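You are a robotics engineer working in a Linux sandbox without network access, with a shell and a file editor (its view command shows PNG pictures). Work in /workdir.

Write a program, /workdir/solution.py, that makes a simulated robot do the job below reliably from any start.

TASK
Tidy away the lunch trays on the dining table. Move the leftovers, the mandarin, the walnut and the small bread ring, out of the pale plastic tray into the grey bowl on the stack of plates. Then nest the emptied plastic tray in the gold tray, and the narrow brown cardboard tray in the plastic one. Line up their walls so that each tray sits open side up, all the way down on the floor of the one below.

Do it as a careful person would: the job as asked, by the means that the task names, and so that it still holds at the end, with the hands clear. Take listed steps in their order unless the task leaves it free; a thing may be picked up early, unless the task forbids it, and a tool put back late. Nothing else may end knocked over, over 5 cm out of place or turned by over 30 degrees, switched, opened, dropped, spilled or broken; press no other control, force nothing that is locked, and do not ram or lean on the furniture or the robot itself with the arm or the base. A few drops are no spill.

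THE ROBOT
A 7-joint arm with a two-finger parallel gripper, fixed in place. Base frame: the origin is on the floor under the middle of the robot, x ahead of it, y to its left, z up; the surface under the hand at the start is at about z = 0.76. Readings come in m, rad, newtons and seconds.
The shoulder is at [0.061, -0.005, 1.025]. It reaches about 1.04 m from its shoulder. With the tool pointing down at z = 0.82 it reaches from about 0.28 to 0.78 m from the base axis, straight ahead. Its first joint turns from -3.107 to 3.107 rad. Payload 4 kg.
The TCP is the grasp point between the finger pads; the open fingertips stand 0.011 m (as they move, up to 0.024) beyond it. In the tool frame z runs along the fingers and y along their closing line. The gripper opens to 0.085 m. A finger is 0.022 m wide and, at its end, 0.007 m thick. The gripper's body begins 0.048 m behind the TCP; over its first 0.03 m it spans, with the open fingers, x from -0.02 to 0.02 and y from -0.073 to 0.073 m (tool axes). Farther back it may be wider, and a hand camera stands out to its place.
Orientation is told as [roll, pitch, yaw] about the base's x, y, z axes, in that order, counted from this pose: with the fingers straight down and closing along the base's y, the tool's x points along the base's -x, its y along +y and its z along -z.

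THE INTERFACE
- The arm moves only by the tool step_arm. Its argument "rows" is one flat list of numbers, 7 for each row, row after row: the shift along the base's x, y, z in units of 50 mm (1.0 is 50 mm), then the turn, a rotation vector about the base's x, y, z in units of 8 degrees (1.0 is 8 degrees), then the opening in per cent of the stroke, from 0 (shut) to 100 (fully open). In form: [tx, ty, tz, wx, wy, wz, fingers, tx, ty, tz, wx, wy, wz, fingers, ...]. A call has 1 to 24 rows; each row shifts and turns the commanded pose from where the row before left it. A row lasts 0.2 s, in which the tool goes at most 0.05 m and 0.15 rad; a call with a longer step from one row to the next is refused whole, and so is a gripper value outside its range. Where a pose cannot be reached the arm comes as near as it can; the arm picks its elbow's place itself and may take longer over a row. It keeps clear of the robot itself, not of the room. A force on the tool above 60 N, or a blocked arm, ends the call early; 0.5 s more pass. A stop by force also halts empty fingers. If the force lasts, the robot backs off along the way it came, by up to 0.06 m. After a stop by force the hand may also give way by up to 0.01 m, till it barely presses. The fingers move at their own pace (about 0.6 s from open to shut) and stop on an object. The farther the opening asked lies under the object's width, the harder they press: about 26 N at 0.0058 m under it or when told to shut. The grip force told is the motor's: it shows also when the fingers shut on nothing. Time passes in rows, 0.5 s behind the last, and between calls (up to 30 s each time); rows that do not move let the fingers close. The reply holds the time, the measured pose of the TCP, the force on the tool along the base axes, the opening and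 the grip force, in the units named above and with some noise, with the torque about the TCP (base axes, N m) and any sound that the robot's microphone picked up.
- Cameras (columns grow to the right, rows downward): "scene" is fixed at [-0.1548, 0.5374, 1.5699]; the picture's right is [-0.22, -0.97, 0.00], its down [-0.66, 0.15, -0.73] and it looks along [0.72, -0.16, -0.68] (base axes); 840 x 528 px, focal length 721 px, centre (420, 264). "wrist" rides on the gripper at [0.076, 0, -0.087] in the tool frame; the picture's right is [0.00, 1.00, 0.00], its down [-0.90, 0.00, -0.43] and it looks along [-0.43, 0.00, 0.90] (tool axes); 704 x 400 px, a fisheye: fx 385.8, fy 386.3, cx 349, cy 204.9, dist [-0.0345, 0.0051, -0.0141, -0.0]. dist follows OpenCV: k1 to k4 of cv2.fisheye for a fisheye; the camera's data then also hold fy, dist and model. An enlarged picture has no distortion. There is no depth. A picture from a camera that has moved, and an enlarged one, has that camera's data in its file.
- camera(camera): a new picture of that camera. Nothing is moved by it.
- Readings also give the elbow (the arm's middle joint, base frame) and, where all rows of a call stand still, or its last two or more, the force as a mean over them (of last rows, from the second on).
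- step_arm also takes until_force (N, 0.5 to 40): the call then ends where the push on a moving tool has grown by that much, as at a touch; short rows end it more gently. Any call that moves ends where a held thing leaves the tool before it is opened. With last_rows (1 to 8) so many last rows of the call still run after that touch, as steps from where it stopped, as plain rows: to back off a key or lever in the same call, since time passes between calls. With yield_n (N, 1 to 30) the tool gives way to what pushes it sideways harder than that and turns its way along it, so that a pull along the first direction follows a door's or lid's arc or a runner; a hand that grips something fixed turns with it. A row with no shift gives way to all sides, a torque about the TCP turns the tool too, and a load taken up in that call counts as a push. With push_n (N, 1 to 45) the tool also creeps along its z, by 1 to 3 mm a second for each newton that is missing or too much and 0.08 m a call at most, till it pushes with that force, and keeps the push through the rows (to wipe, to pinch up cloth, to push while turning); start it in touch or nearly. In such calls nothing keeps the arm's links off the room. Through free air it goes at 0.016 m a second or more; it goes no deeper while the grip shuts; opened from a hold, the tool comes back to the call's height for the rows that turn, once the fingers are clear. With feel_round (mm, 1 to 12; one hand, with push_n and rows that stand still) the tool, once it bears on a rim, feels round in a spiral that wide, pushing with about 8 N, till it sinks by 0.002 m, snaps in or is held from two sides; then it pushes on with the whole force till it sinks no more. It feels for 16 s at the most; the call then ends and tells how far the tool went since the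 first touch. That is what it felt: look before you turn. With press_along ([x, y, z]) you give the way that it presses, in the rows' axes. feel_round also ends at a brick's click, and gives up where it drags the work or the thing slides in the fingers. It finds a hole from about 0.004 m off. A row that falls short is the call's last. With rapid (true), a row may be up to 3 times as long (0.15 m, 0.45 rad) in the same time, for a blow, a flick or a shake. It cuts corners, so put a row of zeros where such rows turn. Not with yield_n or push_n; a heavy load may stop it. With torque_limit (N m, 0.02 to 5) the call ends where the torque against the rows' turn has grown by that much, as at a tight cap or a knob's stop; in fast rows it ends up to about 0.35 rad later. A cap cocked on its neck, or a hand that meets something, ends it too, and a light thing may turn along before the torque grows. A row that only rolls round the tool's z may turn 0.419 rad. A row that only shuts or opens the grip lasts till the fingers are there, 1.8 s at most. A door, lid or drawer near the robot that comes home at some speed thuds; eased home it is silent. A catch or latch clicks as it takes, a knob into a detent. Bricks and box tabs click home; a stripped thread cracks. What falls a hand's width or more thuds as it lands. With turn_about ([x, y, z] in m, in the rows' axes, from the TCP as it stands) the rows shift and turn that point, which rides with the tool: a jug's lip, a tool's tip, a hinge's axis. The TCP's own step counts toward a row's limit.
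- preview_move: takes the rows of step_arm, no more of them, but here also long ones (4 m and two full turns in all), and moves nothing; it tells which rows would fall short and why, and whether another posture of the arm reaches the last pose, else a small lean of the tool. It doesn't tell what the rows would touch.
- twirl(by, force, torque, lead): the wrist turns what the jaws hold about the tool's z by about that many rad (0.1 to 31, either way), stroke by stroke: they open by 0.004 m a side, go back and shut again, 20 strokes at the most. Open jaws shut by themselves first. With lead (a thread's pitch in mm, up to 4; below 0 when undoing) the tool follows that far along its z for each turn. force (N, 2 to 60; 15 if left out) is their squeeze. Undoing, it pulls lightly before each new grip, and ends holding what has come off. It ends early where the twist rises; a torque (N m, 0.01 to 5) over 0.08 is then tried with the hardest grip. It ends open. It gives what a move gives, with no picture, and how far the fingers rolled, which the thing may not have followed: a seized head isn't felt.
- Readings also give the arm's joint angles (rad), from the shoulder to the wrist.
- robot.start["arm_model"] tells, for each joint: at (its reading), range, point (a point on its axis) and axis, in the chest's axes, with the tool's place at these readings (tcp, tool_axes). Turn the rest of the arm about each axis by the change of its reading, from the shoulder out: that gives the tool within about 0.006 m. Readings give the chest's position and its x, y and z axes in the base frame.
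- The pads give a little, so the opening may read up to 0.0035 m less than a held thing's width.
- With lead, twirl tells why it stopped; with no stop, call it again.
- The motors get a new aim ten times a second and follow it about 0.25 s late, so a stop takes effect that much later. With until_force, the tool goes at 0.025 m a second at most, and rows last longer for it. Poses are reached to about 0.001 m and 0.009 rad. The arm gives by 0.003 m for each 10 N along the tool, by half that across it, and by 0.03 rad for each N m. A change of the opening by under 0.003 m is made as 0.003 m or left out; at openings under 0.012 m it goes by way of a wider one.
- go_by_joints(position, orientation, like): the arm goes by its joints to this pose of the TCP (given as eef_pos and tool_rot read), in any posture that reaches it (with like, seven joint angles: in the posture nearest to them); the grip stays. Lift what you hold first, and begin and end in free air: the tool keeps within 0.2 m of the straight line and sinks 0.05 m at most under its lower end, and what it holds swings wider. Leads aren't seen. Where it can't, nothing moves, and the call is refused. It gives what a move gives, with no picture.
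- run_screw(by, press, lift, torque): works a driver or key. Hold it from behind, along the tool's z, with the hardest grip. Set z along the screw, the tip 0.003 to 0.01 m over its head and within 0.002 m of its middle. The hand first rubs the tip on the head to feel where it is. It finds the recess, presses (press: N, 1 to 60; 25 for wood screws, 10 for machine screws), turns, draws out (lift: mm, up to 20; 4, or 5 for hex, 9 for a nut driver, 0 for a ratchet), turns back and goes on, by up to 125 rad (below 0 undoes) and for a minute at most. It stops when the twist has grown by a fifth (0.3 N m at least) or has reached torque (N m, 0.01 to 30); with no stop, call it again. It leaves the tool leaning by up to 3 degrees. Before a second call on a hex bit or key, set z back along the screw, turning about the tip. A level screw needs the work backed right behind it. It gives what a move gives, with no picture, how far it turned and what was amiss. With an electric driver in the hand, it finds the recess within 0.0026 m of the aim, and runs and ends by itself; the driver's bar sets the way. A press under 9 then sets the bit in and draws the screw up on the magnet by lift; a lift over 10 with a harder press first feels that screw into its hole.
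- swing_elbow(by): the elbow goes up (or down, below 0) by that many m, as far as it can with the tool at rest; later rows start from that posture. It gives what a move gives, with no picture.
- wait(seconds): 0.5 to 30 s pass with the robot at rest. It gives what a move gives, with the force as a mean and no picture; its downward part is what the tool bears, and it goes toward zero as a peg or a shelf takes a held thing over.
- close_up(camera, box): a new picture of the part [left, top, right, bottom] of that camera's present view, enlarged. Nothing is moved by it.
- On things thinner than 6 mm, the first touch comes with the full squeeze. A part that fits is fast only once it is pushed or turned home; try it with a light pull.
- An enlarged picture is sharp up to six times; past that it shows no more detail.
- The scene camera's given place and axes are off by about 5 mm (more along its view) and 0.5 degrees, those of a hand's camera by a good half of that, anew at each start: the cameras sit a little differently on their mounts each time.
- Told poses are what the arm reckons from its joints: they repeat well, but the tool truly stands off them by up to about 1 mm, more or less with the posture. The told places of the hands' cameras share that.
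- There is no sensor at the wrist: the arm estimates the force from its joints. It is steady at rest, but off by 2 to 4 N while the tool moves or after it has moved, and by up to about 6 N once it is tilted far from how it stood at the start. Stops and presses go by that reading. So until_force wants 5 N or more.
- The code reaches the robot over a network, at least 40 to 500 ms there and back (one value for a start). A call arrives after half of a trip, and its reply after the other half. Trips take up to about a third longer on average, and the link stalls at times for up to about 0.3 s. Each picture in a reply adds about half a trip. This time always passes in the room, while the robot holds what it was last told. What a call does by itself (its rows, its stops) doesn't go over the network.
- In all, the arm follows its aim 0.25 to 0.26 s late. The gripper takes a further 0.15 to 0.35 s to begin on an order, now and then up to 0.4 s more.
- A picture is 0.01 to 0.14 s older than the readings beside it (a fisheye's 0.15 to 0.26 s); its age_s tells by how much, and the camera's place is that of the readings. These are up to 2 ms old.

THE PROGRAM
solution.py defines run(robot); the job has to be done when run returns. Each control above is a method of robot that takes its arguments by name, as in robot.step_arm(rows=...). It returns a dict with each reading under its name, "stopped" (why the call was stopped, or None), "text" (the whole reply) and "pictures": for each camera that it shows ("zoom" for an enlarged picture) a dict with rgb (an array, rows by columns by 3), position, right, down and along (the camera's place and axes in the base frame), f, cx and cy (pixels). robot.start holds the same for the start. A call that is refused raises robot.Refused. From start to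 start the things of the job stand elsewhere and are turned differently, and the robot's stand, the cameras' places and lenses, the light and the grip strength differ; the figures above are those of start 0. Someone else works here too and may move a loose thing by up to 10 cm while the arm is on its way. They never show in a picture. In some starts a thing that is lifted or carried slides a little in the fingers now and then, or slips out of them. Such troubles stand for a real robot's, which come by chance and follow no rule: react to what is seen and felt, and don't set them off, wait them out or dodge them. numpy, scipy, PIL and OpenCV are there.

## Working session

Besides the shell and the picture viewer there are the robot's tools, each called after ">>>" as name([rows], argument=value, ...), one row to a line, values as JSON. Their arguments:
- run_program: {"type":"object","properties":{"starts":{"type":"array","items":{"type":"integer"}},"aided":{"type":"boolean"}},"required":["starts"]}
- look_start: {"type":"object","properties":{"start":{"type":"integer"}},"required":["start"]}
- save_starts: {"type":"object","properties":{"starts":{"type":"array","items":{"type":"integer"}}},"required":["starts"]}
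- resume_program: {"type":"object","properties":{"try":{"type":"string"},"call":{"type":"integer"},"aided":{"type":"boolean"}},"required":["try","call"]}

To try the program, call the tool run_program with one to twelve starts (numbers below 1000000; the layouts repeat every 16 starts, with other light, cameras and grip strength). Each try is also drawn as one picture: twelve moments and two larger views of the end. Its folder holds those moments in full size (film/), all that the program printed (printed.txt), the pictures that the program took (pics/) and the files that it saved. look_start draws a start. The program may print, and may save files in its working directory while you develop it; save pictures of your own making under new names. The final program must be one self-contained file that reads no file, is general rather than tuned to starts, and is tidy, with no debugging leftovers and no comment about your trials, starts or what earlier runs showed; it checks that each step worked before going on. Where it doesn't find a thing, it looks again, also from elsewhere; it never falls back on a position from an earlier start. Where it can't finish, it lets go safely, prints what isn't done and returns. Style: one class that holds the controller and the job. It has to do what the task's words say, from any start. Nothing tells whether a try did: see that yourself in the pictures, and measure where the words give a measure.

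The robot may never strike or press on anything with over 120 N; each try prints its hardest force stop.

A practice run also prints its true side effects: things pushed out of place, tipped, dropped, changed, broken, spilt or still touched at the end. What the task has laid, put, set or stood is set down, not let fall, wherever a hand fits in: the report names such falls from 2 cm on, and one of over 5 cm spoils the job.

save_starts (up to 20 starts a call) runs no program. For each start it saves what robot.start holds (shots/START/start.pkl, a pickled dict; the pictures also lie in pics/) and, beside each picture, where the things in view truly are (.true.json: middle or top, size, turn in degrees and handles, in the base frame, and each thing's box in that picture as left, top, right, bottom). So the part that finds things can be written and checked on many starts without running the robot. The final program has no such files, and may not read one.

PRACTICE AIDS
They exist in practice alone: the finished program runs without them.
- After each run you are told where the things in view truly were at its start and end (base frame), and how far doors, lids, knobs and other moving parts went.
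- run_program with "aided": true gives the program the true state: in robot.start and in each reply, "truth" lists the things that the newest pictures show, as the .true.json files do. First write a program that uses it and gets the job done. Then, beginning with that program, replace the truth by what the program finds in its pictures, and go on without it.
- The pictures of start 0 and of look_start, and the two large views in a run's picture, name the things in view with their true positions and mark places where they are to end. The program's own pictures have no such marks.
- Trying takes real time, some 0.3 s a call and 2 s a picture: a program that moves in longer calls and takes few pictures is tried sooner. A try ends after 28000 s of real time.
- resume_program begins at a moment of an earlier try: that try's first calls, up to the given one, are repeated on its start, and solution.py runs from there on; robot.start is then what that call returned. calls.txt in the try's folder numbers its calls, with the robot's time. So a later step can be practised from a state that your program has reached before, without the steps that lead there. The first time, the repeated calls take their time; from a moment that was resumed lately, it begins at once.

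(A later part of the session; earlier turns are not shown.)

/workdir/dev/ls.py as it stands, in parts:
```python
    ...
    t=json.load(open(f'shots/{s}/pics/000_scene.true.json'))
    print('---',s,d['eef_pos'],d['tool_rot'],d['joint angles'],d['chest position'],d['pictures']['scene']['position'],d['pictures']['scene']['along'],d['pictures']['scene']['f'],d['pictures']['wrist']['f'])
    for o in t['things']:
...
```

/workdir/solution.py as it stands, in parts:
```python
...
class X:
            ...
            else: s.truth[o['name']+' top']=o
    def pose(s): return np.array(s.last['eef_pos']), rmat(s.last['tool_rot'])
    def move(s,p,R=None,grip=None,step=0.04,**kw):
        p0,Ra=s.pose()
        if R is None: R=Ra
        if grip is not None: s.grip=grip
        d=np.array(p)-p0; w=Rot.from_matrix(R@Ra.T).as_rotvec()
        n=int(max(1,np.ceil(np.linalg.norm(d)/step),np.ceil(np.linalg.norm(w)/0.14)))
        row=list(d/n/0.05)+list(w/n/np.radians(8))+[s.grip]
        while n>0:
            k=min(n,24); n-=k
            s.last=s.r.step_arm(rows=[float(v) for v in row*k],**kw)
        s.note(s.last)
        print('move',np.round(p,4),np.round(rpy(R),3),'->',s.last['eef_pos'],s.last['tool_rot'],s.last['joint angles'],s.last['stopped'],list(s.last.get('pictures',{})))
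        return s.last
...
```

View /workdir/dev/m.png

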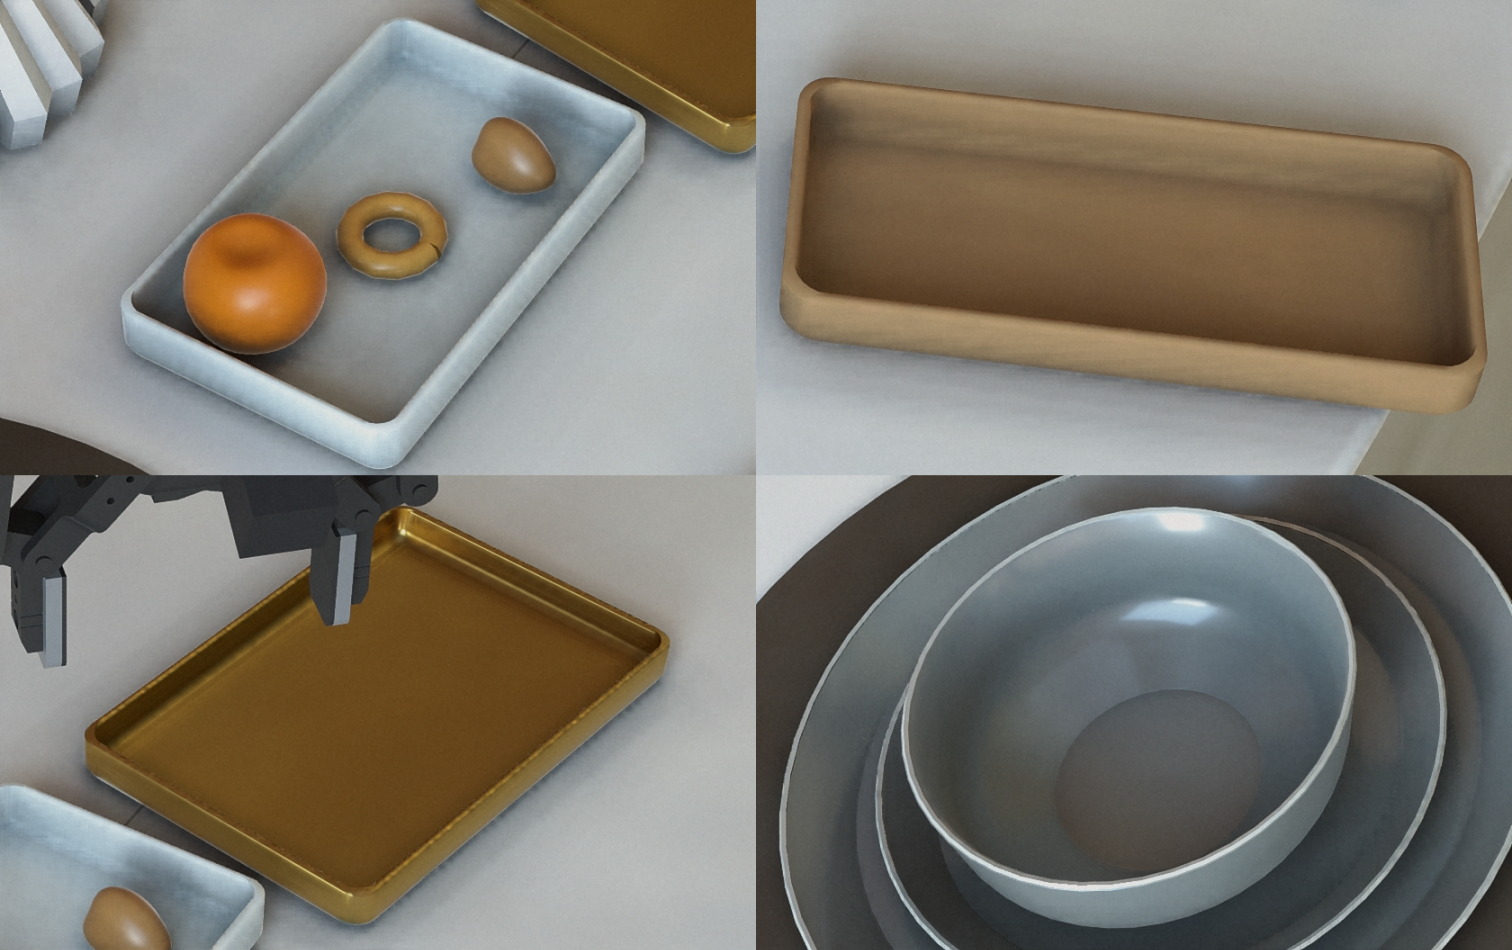

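View /workdir/dev/m2.png

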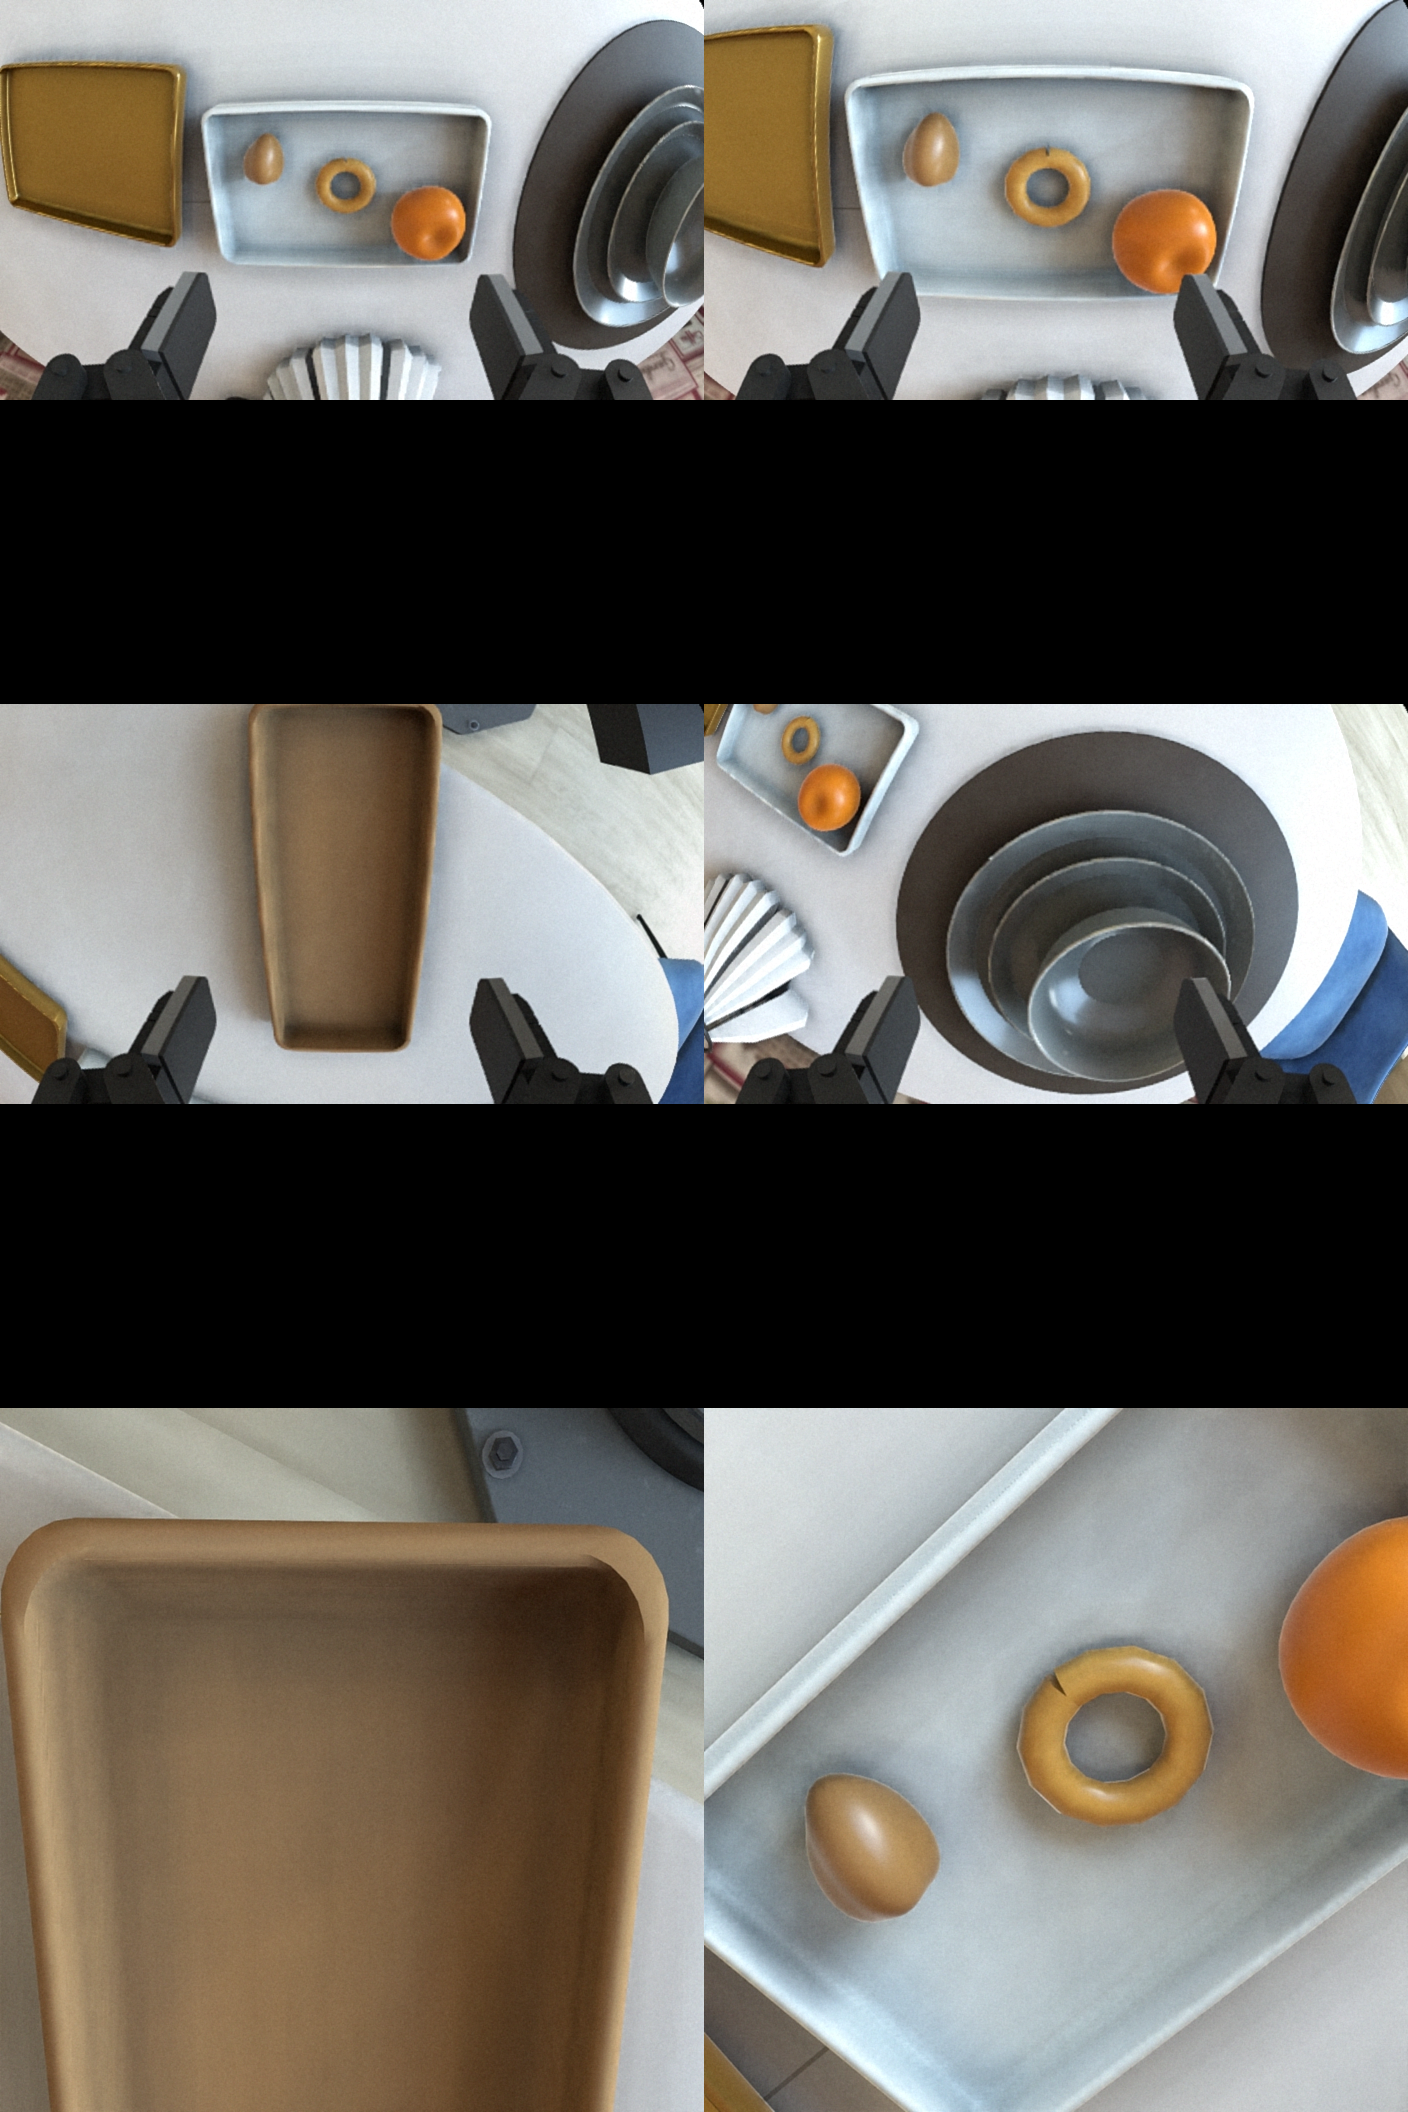

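```bash
cd /workdir; cat > dev/motion0.py <<'E'
import numpy as np, pickle, cv2
from scipy.spatial.transform import Rotation
DOWN = np.diag([1.0, -1.0, -1.0])
TOLD_ZERO = np.diag([-1.0, 1.0, -1.0])
STROKE=0.085
def wrap(a): return (a + np.pi) % (2*np.pi) - np.pi
def turn(v): return Rotation.from_rotvec(v).as_matrix()
def rotvec(R): return Rotation.from_matrix(R).as_rotvec()
def about_z(a): return turn([0,0,a])
def frame(p=(0,0,0),R=np.eye(3)):
    T=np.eye(4); T[:3,:3]=R; T[:3,3]=p; return T
def heading(T): return np.arctan2(T[1,0]-T[0,1]*np.sign(T[2,2]),T[0,0]+T[1,1]*np.sign(T[2,2]))
def raised(T,dz): return frame([0,0,dz])@T
def tip_reach(g): return 0.0243-0.057+np.sqrt(0.057**2-(g/2-0.006)**2)
class M:
    def __init__(s,robot):
        s.robot=robot; s.state=robot.start; s.opening=STROKE; s.log=[]; s.truth={}
        m=robot.start['arm_model']; P=np.array(m['point'])
        s.shoulder=np.array(robot.start['chest position'])+P[1]
        s.upper=np.linalg.norm(P[3]-P[1]); s.fore=np.linalg.norm(P[5]-P[3]); s.hand=np.linalg.norm(np.array(m['tcp'])-P[5])
        s.far,s.near=s.span(0.35),s.span(2.45)
        s.note(robot.start)
    def span(s,q4): return np.sqrt(s.upper**2+s.fore**2+2*s.upper*s.fore*np.cos(q4))
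    def note(s,r):
        for o in r.get('truth',[]) or []:
            s.truth[o['name']+('' if 'centre' in o else ' top')]=o
    def tool(s):
        return frame(s.state['eef_pos'],Rotation.from_euler('xyz',s.state['tool_rot']).as_matrix()@TOLD_ZERO)
    def wrist(s,T): return T[:3,3]-s.hand*T[:3,2]-s.shoulder
    def azimuth(s,p): return np.arctan2(p[1]-s.shoulder[1],p[0]-s.shoulder[0])
    def twist(s,T):
        w=s.wrist(T); return wrap(heading(T)-np.arctan2(w[1],w[0]))
    def posture(s,T):
        w=s.wrist(T); d=np.clip(np.linalg.norm(w),s.near,s.far)
        q4=np.arccos((d*d-s.upper**2-s.fore**2)/(2*s.upper*s.fore))
        q2=np.arctan2(np.hypot(w[0],w[1]),w[2])-np.arctan2(s.fore*np.sin(q4),s.upper+s.fore*np.cos(q4))
        return [float(v) for v in (np.arctan2(w[1],w[0]),q2,0,q4,0,np.pi-q2-q4,s.twist(T))]
    def excess(s,T):
        d=np.linalg.norm(s.wrist(T)); return d-np.clip(d,s.near,s.far)
    def by_joints(s,T):
        s.state=s.robot.go_by_joints(position=[float(v) for v in T[:3,3]],orientation=[float(v) for v in Rotation.from_matrix(T[:3,:3]@TOLD_ZERO).as_euler('xyz')],like=s.posture(T))
        s.report('joints',T)
    def report(s,what,T):
        E=s.tool(); r=s.state
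        print(what,'t=%.1f'%r['t'],np.round(T[:3,3],4),'err',np.round((E[:3,3]-T[:3,3])*1e3,1),np.round(rotvec(E[:3,:3]@T[:3,:3].T)*1e3).astype(int),'q',np.round(r['joint angles'],2),'F',r['ft_force'],'gap',r['finger_gap'],r['gripper_force'],r['stopped'] or '',[l for l in r['text'].split('\n') if 'sound' in l or 'hear' in l] or '')
    def follow(s,path,**kw):
        rows=[];a=s.tool()
        for b in path:
            rows.append([*((b[:3,3]-a[:3,3])/0.05),*(rotvec(b[:3,:3]@a[:3,:3].T)/np.radians(8)),100*s.opening/STROKE]); a=b
        for i in range(0,len(rows),24):
            s.state=s.robot.step_arm(rows=[float(v) for row in rows[i:i+24] for v in row],**kw)
            if s.state['stopped']: break
        s.report('move',path[-1])
        return not s.state['stopped']
    def line(s,T,step=0.02,**kw):
        A=s.tool(); d=T[:3,3]-A[:3,3]; w=rotvec(T[:3,:3]@A[:3,:3].T)
        n=int(max(1,np.ceil(np.linalg.norm(d)/step),np.ceil(np.linalg.norm(w)/min(0.14,step*5))))
        return s.follow([frame(A[:3,3]+d*k/n,turn(w*k/n)@A[:3,:3]) for k in range(1,n+1)],**kw)
    def travel(s,T,pivot=np.zeros(3),step=0.04):
        def coords(T):
            p=T[:3,3]+T[:3,:3]@pivot-s.shoulder; w=s.wrist(T)
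            h=np.arctan2(w[1],w[0])+s.twist(T)
            return np.array([np.arctan2(p[1],p[0]),np.hypot(p[0],p[1]),p[2],h,*rotvec(about_z(-h)@T[:3,:3]@DOWN)])
        def pose(c):
            R=about_z(c[3])@turn(c[4:])@DOWN
            X=frame(s.shoulder+[c[1]*np.cos(c[0]),c[1]*np.sin(c[0]),c[2]]-R@pivot,R)
            w=s.wrist(X); X[:2,3]-=s.excess(X)*w[:2]*np.linalg.norm(w)/(w[:2]@w[:2])
            return X
        a,b=coords(s.tool()),coords(T)
        for n in range(1,200):
            u=np.linspace(0,1,n+1); u=u-0.6*np.sin(2*np.pi*u)/(2*np.pi)
            path=[s.tool()]+[pose(a+(b-a)*k) for k in u[1:-1]]+[T]
            if all(np.linalg.norm(B[:3,3]-A[:3,3])<step and np.linalg.norm(rotvec(B[:3,:3]@A[:3,:3].T))<0.145 for A,B in zip(path,path[1:])): break
        return s.follow(path[1:])
    def grip(s,opening):
        s.opening=opening; s.follow([s.tool()])
    def aimed(s,point,head,local):
        """Tool pose with the given heading that has point at local (tool frame), leaning as little as reach needs."""
        az=s.azimuth(point); axis=np.array([np.sin(az),-np.cos(az),0])
        for lean in sorted(np.arange(-0.5,0.7,0.02),key=abs):
            R=turn(axis*lean)@about_z(head)@DOWN
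            T=frame(point-R@local,R)
            if s.excess(T)==0: return T
    def shot(s,name,cam='wrist',box=None):
        r=s.robot.camera(camera=cam) if box is None else s.robot.close_up(camera=cam,box=box)
        s.note(r)
        s.log.append((name,{k:v for k,v in s.state.items() if k not in('pictures','truth')},r))
        return r
    def save(s,f='log.pkl'): pickle.dump(s.log,open(f,'wb'))
E
cat dev/motion0.py > solution.py; cat >> solution.py <<'E'
def run(robot):
    x=M(robot); print(x.shoulder,x.upper,x.fore,x.hand,x.far,x.near)
    c=np.array([0.608,0.382,0.785]); az=x.azimuth(c)
    T=x.aimed(np.array([0.45,0.25,1.05]),az-2.0,np.zeros(3)); print(x.posture(T))
    x.by_joints(T)
    for tw in (-2.6,-1.3,0.0,1.3,2.6):
        for h in (0.17,0.09):
            x.travel(x.aimed(c,az+tw,np.array([-0.02,0,h]))); x.shot(f'cal')
    p=np.array([0.47,0.32,0.82])
    T=x.aimed(p,az+1.5,np.zeros(3)); x.travel(raised(T,0.08)); x.line(T)
    for k in range(3): x.follow([x.tool()])
    for k in range(4): x.follow([frame([0.0004,0,0])@x.tool()])
    for k in range(3): x.line(T)
    for g in (0.085,0.064,0.045,0.02,0.0):
        x.line(T); x.grip(g); x.shot('finger')
        B=T.copy(); B[2,3]=0.76+tip_reach(g)+0.005; x.line(B)
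        x.line(raised(B,-0.012),step=0.001,until_force=5)
        print(x.state['text'] if g==0.085 else '')
        r=robot.wait(seconds=0.5); print('tip',g,tip_reach(g),r['eef_pos'][2]-0.76,r['ft_force'],r['finger_gap']); x.state=r
    x.line(T)
    for g in (0.012,0.008,0.02,0.03,0.05): x.grip(g)
    x.save()
E
```

```text
(no output)
```

>>> run_program(starts=[0], aided=true)

```text
start 0: the program ran to its end; ended at 87 s after 69 calls; force stops 0; side effects: none; picture: runs/003_start0/film.png
truly, at the start (base frame, m): mandarin middle [0.58, 0.44, 0.785], turned -135.0 degrees; laid bowl top [0.373, 0.643, 0.778], turned -135.0 degrees; walnut middle [0.633, 0.323, 0.777], turned -135.0 degrees; hard bread ring middle [0.608, 0.382, 0.769], turned -135.0 degrees; fridge egg tray middle [0.608, 0.382, 0.772], turned -135.0 degrees; key tray top [0.747, 0.187, 0.764], turned -55.0 degrees; egg tray middle [0.378, 0.219, 0.771], turned -111.0 degrees; fridge egg tray top [0.608, 0.382, 0.764], turned -135.0 degrees; key tray middle [0.747, 0.187, 0.77], turned -55.0 degrees
truly, at the end (base frame, m): mandarin middle [0.58, 0.44, 0.785], turned -135.0 degrees; laid bowl top [0.373, 0.643, 0.778], turned -135.0 degrees; walnut middle [0.633, 0.323, 0.777], turned -135.0 degrees; hard bread ring middle [0.608, 0.382, 0.769], turned -135.0 degrees; fridge egg tray middle [0.608, 0.382, 0.772], turned -135.0 degrees; key tray top [0.747, 0.187, 0.764], turned -55.0 degrees; egg tray middle [0.377, 0.183, 0.771], turned -106.0 degrees; fridge egg tray top [0.608, 0.382, 0.764], turned -135.0 degrees; key tray middle [0.747, 0.187, 0.77], turned -55.0 degrees; dinner plate middle [0.385, 0.639, 0.775], turned -135.0 degrees; side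 plate middle [0.382, 0.639, 0.779], turned -135.0 degrees; pleated napkin middle [0.741, 0.524, 0.829], turned -127.0 degrees; round place mat middle [0.381, 0.64, 0.762], turned -135.0 degrees; soup bowl middle [0.373, 0.643, 0.805], turned -135.0 degrees; pleated napkin middle [0.718, 0.566, 0.829], turned -172.0 degrees; pleated napkin middle [0.788, 0.513, 0.829], turned -82.0 degrees
.021859600438419627 0.02210000000000001 [0.8, 0.2, 0.0] 0.0451
move t=68.0 [0.47 0.32 0.82] err [-0.2  0.4  0.1] [ 2 -3 -7] q [ 0.4   0.79 -0.44  1.54  0.4   0.9   1.13] F [0.2, 0.9, -1.1] gap 0.0451 0.0  
move t=69.3 [0.4698 0.3204 0.8201] err [0.1 0.2 0. ] [0 0 2] q [ 0.4   0.79 -0.44  1.54  0.4   0.9   1.13] F [0.2, 0.9, -1.0] gap 0.0205 0.0  
move t=70.3 [0.47   0.32   0.7892] err [-0.9 -0.6 -0.6] [0 0 4] q [ 0.41  0.84 -0.42  1.56  0.43  0.83  1.12] F [1.2, 0.9, -0.2] gap 0.0205 0.2  
move t=72.2 [0.47   0.32   0.7772] err [ 0.4 -1.   7.2] [ 1 -2  2] q [ 0.41  0.85 -0.42  1.56  0.43  0.82  1.12] F [0.3, 2.1, 0.6] gap 0.0205 0.1 stopped in row 7: the force on the tool changed by as much as was asked; the commanded pose now lies on the row's line, as far along as the tool got 

tip 0.02 0.02415947590331799 0.024399999999999977 [0.3, 2.2, 0.3] 0.0205
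move t=74.2 [0.47 0.32 0.82] err [-0.1 -0.1 -0.1] [ 0  0 -7] q [ 0.4   0.79 -0.44  1.54  0.4   0.9   1.13] F [0.9, 0.1, -1.2] gap 0.0205 0.0  
move t=75.4 [0.4699 0.3199 0.8199] err [0.  0.  0.1] [ 1 -1  0] q [ 0.4   0.79 -0.44  1.54  0.4   0.9   1.13] F [1.0, 0.1, -1.1] gap 0.0 20.0  
move t=76.4 [0.47  0.32  0.789] err [-0.3  0.  -0.5] [-7  2  2] q [ 0.42  0.84 -0.42  1.55  0.43  0.84  1.12] F [-0.7, 1.0, -1.0] gap 0.0 19.9  
move t=78.9 [0.47  0.32  0.777] err [0.  0.5 7.2] [ 1 -2  2] q [ 0.41  0.85 -0.42  1.56  0.43  0.82  1.11] F [1.8, -1.3, -1.0] gap 0.0 19.1 stopped in row 9: the force on the tool changed by as much as was asked; the commanded pose now lies on the row's line, as far along as the tool got 

tip 0.0 0.02398333088307355 0.0242 [2.0, -1.3, -1.5] 0.0
move t=80.8 [0.47 0.32 0.82] err [-0.6 -0.3  0.2] [ 3 -2  2] q [ 0.4   0.79 -0.45  1.54  0.4   0.9   1.13] F [0.8, 2.0, -3.1] gap 0.0 20.0  
move t=81.8 [0.4694 0.3197 0.8202] err [0.  0.1 0. ] [0 0 0] q [ 0.4   0.79 -0.45  1.54  0.4   0.9   1.13] F [0.9, 2.0, -3.1] gap 0.0122 0.1  
move t=83.0 [0.4694 0.3198 0.8202] err [0.1 0.  0. ] [0 0 0] q [ 0.4   0.79 -0.45  1.54  0.4   0.9   1.13] F [0.9, 2.0, -3.1] gap 0.008 0.1  
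move t=84.2 [0.4695 0.3198 0.8202] err [-0.1  0.   0. ] [0 0 0] q [ 0.4   0.79 -0.45  1.54  0.4   0.9   1.13] F [0.8, 2.0, -3.1] gap 0.0198 0.1  
move t=85.3 [0.4694 0.3198 0.8202] err [0.1 0.  0. ] [0 0 0] q [ 0.4   0.79 -0.45  1.54  0.4   0.9   1.13] F [0.8, 2.0, -3.1] gap 0.0301 0.1  
move t=86.7 [0.4695 0.3198 0.8202] err [0. 0. 0.] [0 0 0] q [ 0.4   0.79 -0.45  1.54  0.4   0.9   1.13] F [0.8, 1.9, -3.1] gap 0.0499 0.2
```

```bash
cd /workdir; cut -c1-210 runs/003_start0/printed.txt | head -52
```

```text
[ 0.0613 -0.0052  1.0247] 0.4208298112063831 0.31439367041974625 0.30950042003202516 0.7242312009732077 0.2685671697892547
[0.5809642467637584, 0.37887910835225125, 0.0, 1.371588429577546, 0.0, 1.391125115659996, -1.964723137862493]
joints t=13.5 [0.45 0.25 1.05] err [ 0.4 -0.3  0.3] [-3  5 -1] q [ 0.59  0.38  0.03  1.37 -0.01  1.4  -1.94] F [-0.1, 1.1, -0.4] gap 0.0851 0.1  
move t=15.9 [0.6    0.3637 0.955 ] err [-0.8 -0.2 -0.9] [-4 -1  4] q [ 0.65  0.93  0.17  0.69 -0.14  1.53 -2.52] F [0.9, 0.4, -0.7] gap 0.0851 0.0  
move t=16.9 [0.6    0.3637 0.875 ] err [0.  0.7 0.4] [ 0 -2 -3] q [ 0.66  0.97  0.17  0.86 -0.14  1.32 -2.51] F [-1.7, -0.2, 0.2] gap 0.0851 0.2  
move t=20.6 [0.6235 0.3694 0.955 ] err [-0.  -0.7 -0.5] [4 0 1] q [ 0.57  1.02 -0.04  0.49  0.03  1.63 -1.27] F [-0.5, -0.3, -2.5] gap 0.0851 0.1  
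move t=21.6 [0.6235 0.3694 0.875 ] err [-0.2  0.1  0.3] [0 5 1] q [ 0.55  1.05 -0.09  0.68  0.07  1.42 -1.29] F [0.8, 1.3, -0.8] gap 0.0851 0.0  
move t=25.2 [0.6215 0.3916 0.9554] err [ 0.7 -0.1 -0.2] [ 1 -1 -2] q [ 0.56  1.07 -0.26  0.41  0.23  1.66 -0.05] F [-1.3, 0.6, -1.9] gap 0.0851 0.1  
move t=26.7 [0.6243 0.3936 0.875 ] err [-0.4 -0.1  0. ] [ 1 -2 -4] q [ 0.55  1.11 -0.25  0.57  0.22  1.48 -0.07] F [1.2, -0.1, -0.5] gap 0.0851 0.1  
move t=30.3 [0.6012 0.4008 0.955 ] err [0.1 0.5 0.2] [-1 -3  5] q [ 0.55  1.05 -0.42  0.47  0.36  1.66  1.18] F [1.6, 1.4, -0.3] gap 0.0851 0.1  
move t=31.7 [0.6012 0.4008 0.875 ] err [ 0.3 -0.4 -0.1] [ 0  7 -4] q [ 0.51  1.09 -0.45  0.67  0.39  1.45  1.13] F [1.5, 0.1, 1.4] gap 0.0851 0.1  
move t=35.5 [0.5881 0.3805 0.955 ] err [ 0.   0.5 -0.6] [0 0 2] q [ 0.44  1.   -0.66  0.66  0.54  1.59  2.39] F [-0.6, 0.5, -1.2] gap 0.0851 0.0  
move t=36.5 [0.5881 0.3805 0.875 ] err [ 0.2 -0.1  1.4] [ 2 -2  0] q [ 0.41  1.04 -0.65  0.84  0.56  1.39  2.34] F [0.2, -0.7, 0.1] gap 0.0851 0.2  
move t=39.5 [0.47 0.32 0.9 ] err [-0.3 -0.3 -1. ] [ 4 -3  1] q [ 0.38  0.68 -0.48  1.46  0.34  1.08  1.19] F [2.9, 0.5, -2.4] gap 0.0851 0.0  
move t=40.9 [0.47 0.32 0.82] err [ 0.2  0.7 -0.2] [-2  3  0] q [ 0.4   0.79 -0.44  1.53  0.39  0.91  1.14] F [0.7, 0.0, -1.0] gap 0.0851 0.1  
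move t=41.6 [0.4702 0.3207 0.8198] err [-0.1 -0.2  0. ] [ 1 -2  0] q [ 0.4   0.79 -0.44  1.53  0.39  0.91  1.14] F [0.7, -0.1, -1.2] gap 0.0851 0.1  
move t=42.4 [0.4701 0.3205 0.8198] err [0. 0. 0.] [0 0 0] q [ 0.4   0.79 -0.44  1.53  0.39  0.91  1.14] F [0.7, -0.1, -1.2] gap 0.0851 0.0  
move t=43.1 [0.4701 0.3205 0.8198] err [0. 0. 0.] [0 0 0] q [ 0.4   0.79 -0.44  1.53  0.39  0.91  1.14] F [0.7, 0.0, -1.2] gap 0.0851 0.0  
move t=43.9 [0.4705 0.3205 0.8198] err [-0.4 -0.1  0. ] [0 0 0] q [ 0.4   0.79 -0.44  1.53  0.39  0.91  1.14] F [0.7, -0.1, -1.2] gap 0.0851 0.0  
move t=44.6 [0.4705 0.3204 0.8198] err [ 0.7 -0.2  0.4] [ 0  0 -1] q [ 0.4   0.79 -0.44  1.53  0.39  0.91  1.14] F [0.4, 0.1, -0.7] gap 0.0851 0.0  
move t=45.4 [0.4716 0.3202 0.8202] err [-0.5  0.1 -0.1] [0 0 1] q [ 0.4   0.79 -0.44  1.53  0.39  0.91  1.14] F [0.3, 0.1, -0.7] gap 0.0851 0.0  
move t=46.1 [0.4715 0.3203 0.8201] err [-0.4  0.   0. ] [0 0 0] q [ 0.4   0.79 -0.44  1.53  0.39  0.91  1.14] F [0.3, 0.1, -0.7] gap 0.0851 0.1  
move t=46.9 [0.47 0.32 0.82] err [1.1 0.4 0.2] [-1  2  0] q [ 0.4   0.79 -0.44  1.53  0.39  0.91  1.14] F [0.3, 0.1, -0.7] gap 0.0851 0.2  
move t=47.6 [0.47 0.32 0.82] err [ 0.  -0.2  0.1] [-1  2 -1] q [ 0.4   0.79 -0.44  1.54  0.39  0.9   1.14] F [0.5, 0.4, -0.2] gap 0.0851 0.1  
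move t=48.4 [0.47 0.32 0.82] err [-0.2  0.  -0.1] [-1  2  0] q [ 0.4   0.79 -0.44  1.54  0.39  0.9   1.14] F [0.5, 0.4, -0.3] gap 0.0851 0.0  
move t=49.1 [0.47 0.32 0.82] err [-0.2  0.  -0.1] [-1  2  0] q [ 0.4   0.79 -0.44  1.54  0.39  0.9   1.14] F [0.5, 0.5, -0.2] gap 0.0851 0.0  
move t=49.9 [0.4698 0.32   0.8199] err [0.1 0.  0. ] [0 0 0] q [ 0.4   0.79 -0.44  1.54  0.39  0.9   1.14] F [0.4, 0.5, -0.3] gap 0.0851 0.1  
move t=51.1 [0.47   0.32   0.7761] err [-0.3 -0.2  1. ] [-11  10  -8] q [ 0.42  0.86 -0.41  1.55  0.42  0.83  1.11] F [4.8, 4.7, 27.6] gap 0.0861 2.3  
move t=52.3 [0.47   0.32   0.7641] err [ 1.   0.2 14.3] [-7  2 -8] q [ 0.42  0.86 -0.41  1.56  0.43  0.82  1.11] F [-1.2, 0.2, 0.1] gap 0.0851 0.4 stopped in row 3: the force on the tool changed by as much as w
t: 52.3
eef_pos: [0.471, 0.3202, 0.7784]
tool_rot: [-0.005, -0.005, -1.033]
ft_force: [-1.2, 0.2, 0.1]
torque: [-0.04, -0.15, 0.05]
finger_gap: 0.0851
gripper_force: 0.4
joint angles: [0.424, 0.86, -0.407, 1.555, 0.426, 0.822, 1.11]
elbow: [0.3519, 0.125, 1.301]
joints allow a turn about the tool's z of: [5.236, -2.443]
chest position: [-0.0001, -0.0, 1.0247]
chest axes: [[1.0, 0.0, 0.0], [0.0, 1.0, 0.0], [0.0, 0.0, 1.0]]
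stopped in row 3: the force on the tool changed by as much as was asked; the commanded pose now lies on the row's line, as far along as the tool got
tip 0.085 0.011080703511935477 0.019000000000000017 [0.8, -0.6, 0.9] 0.0851
move t=54.5 [0.47 0.32 0.82] err [ 0.2 -0.5 -0.2] [6 0 0] q [ 0.39  0.79 -0.44  1.54  0.4   0.89  1.14] F [0.5, 0.7, -4.1] gap 0.0851 0.0  
move t=55.8 [0.4702 0.3195 0.8198] err [-0.9  0.5 -0.1] [0 0 0] q [ 0.4   0.79 -0.44  1.54  0.4   0.89  1.14] F [0.5, -0.1, -2.8] gap 0.0643 0.0  
move t=56.9 [0.47  0.32  0.783] err [ 0.1  0.2 -0.7] [-3  5  1] q [ 0.42  0.85 -0.42  1.56  0.43  0.83  1.12] F [-0.8, 0.5, -0.1] gap 0.0643 0.1  
move t=59.5 [0.47  0.32  0.771] err [1.  0.2 7.1] [ 1 -2  1] q [ 0.42  0.86 -0.41  1.56  0.43  0.81  1.12] F [0.2, -0.5, -1.0] gap 0.0643 0.2 stopped in row 11: the force on the tool changed by as much as was a

tip 0.064 0.018024747411889586 0.018199999999999994 [0.6, 0.0, -1.2] 0.0643
move t=61.7 [0.47 0.32 0.82] err [ 0.5 -0.5  0.1] [ 3 -2  1] q [ 0.4   0.79 -0.44  1.54  0.4   0.9   1.14] F [-0.8, 2.2, -2.2] gap 0.0643 0.1  
move t=62.9 [0.4705 0.3195 0.8201] err [-0.9  1.3 -0.1] [-1  1  0] q [ 0.4   0.79 -0.44  1.54  0.4   0.9   1.14] F [1.0, 2.4, -2.9] gap 0.0451 0.1  
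move t=63.9 [0.47   0.32   0.7869] err [ 0.4 -0.2 -0.2] [ 3 -1  1] q [ 0.41  0.84 -0.42  1.56  0.43  0.83  1.12] F [0.1, 0.6, -2.0] gap 0.0451 0.1  
```

```bash
cd /workdir; cat > dev/job0.py <<'E'
SIZE={'fridge egg tray':(0.2,0.125,0.025),'key tray':(0.22,0.15,0.02),'egg tray':(0.19,0.08,0.022)}
def tray_pose(x,name):
    o=x.truth[name]; yaw=np.radians(o['yaw'])+(np.pi/2 if name=='fridge egg tray' else 0)
    return frame([*o['centre'][:2],o['centre'][2]+SIZE[name][2]/2],about_z(yaw))
def look_at(x,point,name,head=None,h=0.17):
    az=x.azimuth(point)
    if head is None: head=az+np.clip(x.twist(x.tool()),-2.6,2.6)
    x.travel(x.aimed(np.array(point),head,np.array([-0.02,0,h]))); x.shot(name)
def show(x,*names):
    x.shot('scene','scene')
    for n in names: print('   TRUTH',n,{k:v for k,v in x.truth[n].items() if k not in('name','size')})
def leftover(x,name,close_dir,width,opening,tipz,spot,drop,squeeze):
    o=x.truth[name]; c=np.array(o['centre'])
    heads=[close_dir+np.pi/2,close_dir-np.pi/2]
    head=max(heads,key=lambda h:abs(wrap(h-x.azimuth(c))) if abs(wrap(h-x.azimuth(c)))<2.7 else 0)
    x.opening=opening
    look_at(x,c,'hover '+name,head,0.12); c=np.array(x.truth[name]['centre'])
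    tip=np.array([c[0],c[1],tipz]); G=x.aimed(tip,head,np.array([0,0,tip_reach(width)]))
    x.travel(raised(G,0.04)); x.shot('pre '+name); x.line(raised(G,0.03))
    x.line(G,step=0.004,until_force=6); x.shot('at '+name)
    x.grip(max(0,width-squeeze)); x.shot('shut '+name)
    x.line(raised(G,0.04),step=0.01); x.shot('lift '+name); x.line(raised(G,0.10))
    show(x,name)
    b=np.array(x.truth['laid bowl top']['top']); az=x.azimuth(b)
    d=az+spot[1]; p=b+spot[0]*np.array([np.cos(d),np.sin(d),0])
    head=min([d,d+np.pi],key=lambda h:abs(wrap(h-az)-x.twist(x.tool()))+(10 if abs(wrap(h-az))>2.7 else 0))
    p[2]=0.778+drop+tipz-0.764
    up=p.copy(); up[2]=0.855+tipz-0.764
    U=x.aimed(up,head,np.array([0,0,tip_reach(width)])); x.travel(U); x.shot('over '+name)
    P=raised(U,p[2]-up[2]); x.line(raised(P,0.02),step=0.015); x.line(P,step=0.003,until_force=5); x.shot('down '+name)
    show(x,name)
    x.grip(width+0.01); x.line(U); x.shot('after '+name)
    show(x,name)
def plan_tray(x,name,A,B,depth):
    L,W,H=SIZE[name]; best=None
    for side in (1,-1):
      for flip in (0,1):
        for lean in (0,0.1,-0.1,0.2,-0.2,0.3,-0.3):
            R=about_z(np.pi*flip)@turn([0,lean,0])@DOWN
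            tip=np.array([(1-2*flip)*(L/2-0.07),side*(W/2-0.002),-depth+0.011*abs(np.sin(lean))])
            g=frame(tip-R[:,2]*tip_reach(0.004),R)
            for half in (0,1):
                Bh=B@frame(R=about_z(np.pi*half)); Ts=[A@g,Bh@g]
                bad=sum(abs(x.excess(raised(T,dz)))*1000 for T in Ts for dz in (0,0.04))+sum(max(0,abs(x.twist(T))-2.7)*100 for T in Ts)
                cost=bad+abs(lean)*10+0.3*abs(x.twist(Ts[0])-x.twist(Ts[1]))+0.1*abs(x.twist(Ts[0])-x.twist(x.tool()))+2*sum(np.linalg.norm(x.wrist(T)) for T in Ts)
                if best is None or cost<best[0]: best=(cost,g,Bh,side,flip,lean,bad)
    print('plan',name,best[0],best[3:]); return best[1:4]
def nest(x,name,below,depth):
    look_at(x,tray_pose(x,below)[:3,3],'look '+below); look_at(x,tray_pose(x,name)[:3,3],'look '+name)
    A=tray_pose(x,name); B=raised(tray_pose(x,below),-SIZE[below][2]+0.004+SIZE[name][2])
    g,B,side=plan_tray(x,name,A,B,depth)
    x.opening=0.026; G=A@g
    x.travel(raised(G,0.06)); x.shot('pre '+name); x.line(raised(G,0.025)); x.line(G,step=0.004,until_force=6)
    x.grip(0.0); x.shot('shut '+name); x.line(raised(G,0.045),step=0.008); x.shot('lift '+name); show(x,name)
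    piv=np.linalg.inv(g)[:3,3]
    if below=='key tray':
        B=B@frame([0,-side*0.004,0])
        x.travel(raised(B@g,0.04),piv,0.025); x.shot('over '+name); show(x,name)
        x.line(raised(B@g,0.02),step=0.008); x.shot('low '+name)
        x.line(raised(B@g,-0.002),step=0.002,until_force=5); x.shot('down '+name); show(x,name,below)
    else:
        x.travel(raised(B@g,0.04),piv,0.025); x.shot('over '+name); show(x,name)
        e=np.sign(g[0,0]); L,W,H=SIZE[name]
        edge=frame([e*L/2,0,-H])
        def at(gap,height,tilt): return B@edge@frame([e*(0.001-gap),0,height],turn([0,e*tilt,0]))@np.linalg.inv(edge)@g
        x.line(at(0.005,0.026,0.06),step=0.008); x.shot('low '+name)
        x.line(at(0.005,0.014,0.06),step=0.003,until_force=5); x.shot('in '+name)
        x.line(at(-0.002,0.014,0.06),step=0.002); x.shot('push '+name); show(x,name,below)
        x.line(at(-0.0025,0.012,0.0),step=0.002); x.shot('level '+name)
        x.line(at(-0.001,-0.002,0.0),step=0.002,until_force=5); x.shot('down '+name); show(x,name,below)
    x.grip(0.012); x.shot('open '+name); x.line(raised(x.tool(),0.04),step=0.008); x.opening=0.085
    look_at(x,B[:3,3],'done '+name); show(x,name,below)
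def run(robot):
    x=M(robot)
    try:
        c=tray_pose(x,'fridge egg tray'); az=x.azimuth(c[:3,3]); t=heading(c)
        x.by_joints(x.aimed(np.array([0.06+0.45*np.cos(az),0.45*np.sin(az),1.05]),az+2.3*np.sign(robot.start['joint angles'][6]),np.zeros(3)))
        x.shot('high')
        for tw in (2.3,0.8,-0.8): look_at(x,c[:3,3],'cal',az+tw)
        look_at(x,np.array(x.truth['laid bowl top']['top'])+[0,0,0.06],'bowl',h=0.13)
        if PROBE:
            b=np.array(x.truth['laid bowl top']['top']); a=x.azimuth(b); x.opening=0
            for r in (0,0.03,0.04,0.05,0.06):
                p=b-r*np.array([np.cos(a),np.sin(a),0])+[0,0,0.07]
                T=x.aimed(p,a+np.pi/2,np.array([0,0,0.024])); x.travel(T); x.line(raised(T,-0.075),step=0.003,until_force=5)
                E=x.tool(); print('PROBE',r,E[:3,3]+E[:3,2]*0.024-b,E[:3,2]); x.line(T)
        leftover(x,'mandarin',t+np.radians(50),0.056,0.064,0.778,(0.018,0.0),0.003,0.004)
        leftover(x,'walnut',t,0.031,0.045,0.767,(0.034,2.3),0.008,0.006)
        leftover(x,'hard bread ring',t,0.039,0.053,0.7655,(0.034,-2.3),0.010,0.006)
        nest(x,'fridge egg tray','key tray',0.016)
        nest(x,'egg tray','fridge egg tray',0.015)
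    finally: x.save()
PROBE=True
E
cat dev/motion0.py dev/job0.py > solution.py
```

```text
(no output)
```

>>> run_program(starts=[0], aided=true)

```text
start 0: the program ran to its end; ended at 199 s after 159 calls; force stops 0; side effects: sushka broken; picture: runs/004_start0/film.png
truly, at the start (base frame, m): mandarin middle [0.58, 0.44, 0.785], turned -135.0 degrees; laid bowl top [0.373, 0.643, 0.778], turned -135.0 degrees; walnut middle [0.633, 0.323, 0.777], turned -135.0 degrees; hard bread ring middle [0.608, 0.382, 0.769], turned -135.0 degrees; fridge egg tray middle [0.608, 0.382, 0.772], turned -135.0 degrees; key tray top [0.747, 0.187, 0.764], turned -55.0 degrees; egg tray middle [0.378, 0.219, 0.771], turned -111.0 degrees; fridge egg tray top [0.608, 0.382, 0.764], turned -135.0 degrees; key tray middle [0.747, 0.187, 0.77], turned -55.0 degrees
truly, at the end (base frame, m): mandarin middle [0.377, 0.654, 0.799], turned 14.0 degrees; laid bowl top [0.368, 0.636, 0.778], turned -134.0 degrees; walnut middle [0.336, 0.626, 0.791], turned -162.0 degrees; hard bread ring middle [-115.092, -129.423, -59.995], turned -135.0 degrees; fridge egg tray middle [0.745, 0.191, 0.776], turned -145.0 degrees; key tray top [0.743, 0.185, 0.764], turned -55.0 degrees; egg tray middle [0.743, 0.19, 0.793], turned -55.0 degrees; fridge egg tray top [0.745, 0.191, 0.768], turned -145.0 degrees; key tray middle [0.743, 0.185, 0.77], turned -55.0 degrees; pleated napkin middle [0.788, 0.513, 0.829], turned -82.0 degrees; pleated napkin middle [0.741, 0.524, 0.829], turned -127.0 degrees; pleated napkin middle [0.829, 0.537, 0.829], turned -37.0 degrees; reed diffuser middle [0.913, 0.502, 0.885], turned -135.0 degrees; pleated napkin middle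 [0.718, 0.566, 0.829], turned -172.0 degrees; napkin stand middle [0.779, 0.574, 0.857], turned -127.0 degrees; pleated napkin middle [0.84, 0.583, 0.829], turned 8.0 degrees
 0.8362] err [0.1 0.1 0.1] [-5  2 -7] q [ 1.02  0.51  0.42  2.01 -0.31  0.69  0.79] F [-1.5, -0.5, -3.7] gap 0.0038 22.2  
   TRUTH egg tray {'centre': [0.377, 0.219, 0.816], 'yaw': -111.0, 'tilt': 0, 'foot_top_z': [0.804, 0.827]}
move t=186.2 [0.7015 0.1857 0.8387] err [-0.4  0.2 -0.4] [4 0 0] q [ 0.32  1.05  0.13  0.8  -0.12  1.3   1.96] F [-0.7, -0.4, -2.9] gap 0.0038 22.2  
   TRUTH egg tray {'centre': [0.745, 0.188, 0.817], 'yaw': -55.0, 'tilt': 0, 'foot_top_z': [0.806, 0.829]}
move t=187.3 [0.7027 0.184  0.8288] err [-0.1 -0.5  0.5] [ 2 -7 -2] q [ 0.36  1.04  0.16  0.86 -0.09  1.22  1.93] F [1.5, 0.9, -1.2] gap 0.0038 22.2  
move t=188.9 [0.7027 0.184  0.8168] err [ 0.1  0.4 -0.5] [-2  5  5] q [ 0.36  1.06  0.16  0.85 -0.08  1.22  1.93] F [0.6, -1.4, -3.2] gap 0.0038 22.6  
move t=190.5 [0.6987 0.1898 0.8168] err [0.7 0.3 0.4] [-1  4  3] q [ 0.37  1.06  0.16  0.86 -0.08  1.22  1.92] F [1.3, -1.9, -1.6] gap 0.0038 22.3  
   TRUTH egg tray {'centre': [0.745, 0.191, 0.798], 'yaw': -55.0, 'tilt': 3, 'foot_top_z': [0.781, 0.814]}
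   TRUTH fridge egg tray {'centre': [0.745, 0.19, 0.776], 'yaw': -145.0, 'tilt': 0, 'foot_top_z': [0.764, 0.789]}
move t=192.5 [0.6995 0.1885 0.8107] err [ 0.3 -0.7  2.5] [-1 -7  0] q [ 0.33  1.07  0.12  0.85 -0.11  1.23  1.95] F [-1.3, 0.6, 4.4] gap 0.0038 22.4  
move t=194.0 [0.7004 0.1873 0.7967] err [-1.5  0.2 16.6] [  3 -10   0] q [ 0.33  1.06  0.12  0.86 -0.11  1.22  1.95] F [0.2, 1.7, 1.1] gap 0.0038 22.3 stopped in row 4: the force on the tool changed by as much as was asked; the commanded pose now lies on the row's line, as far along as the tool got 
   TRUTH egg tray {'centre': [0.744, 0.19, 0.793], 'yaw': -55.0, 'tilt': 1, 'foot_top_z': [0.781, 0.806]}
   TRUTH fridge egg tray {'centre': [0.745, 0.191, 0.776], 'yaw': -145.0, 'tilt': 0, 'foot_top_z': [0.764, 0.789]}
move t=195.3 [0.6989 0.1875 0.8133] err [-0.2  0.4 -0.5] [0 9 0] q [ 0.32  1.07  0.12  0.85 -0.11  1.23  1.95] F [-0.3, 0.7, -0.7] gap 0.0122 0.1  
move t=197.2 [0.6987 0.1879 0.8528] err [-0.2 -0.4  0.2] [0 0 0] q [ 0.32  1.03  0.11  0.8  -0.1   1.31  1.95] F [0.6, 0.3, -1.1] gap 0.0122 0.0  
move t=198.5 [0.726  0.2009 0.9588] err [-0.2 -0.1  0.2] [-2  2 -3] q [ 0.31  1.05  0.11  0.41 -0.1   1.63  1.89] F [0.6, 1.8, -2.4] gap 0.0851 0.0  
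   TRUTH egg tray {'centre': [0.743, 0.19, 0.793], 'yaw': -55.0, 'tilt': 0, 'foot_top_z': [0.782, 0.805]}
   TRUTH fridge egg tray {'centre': [0.745, 0.191, 0.776], 'yaw': -145.0, 'tilt': 0, 'foot_top_z': [0.764, 0.789]}
```

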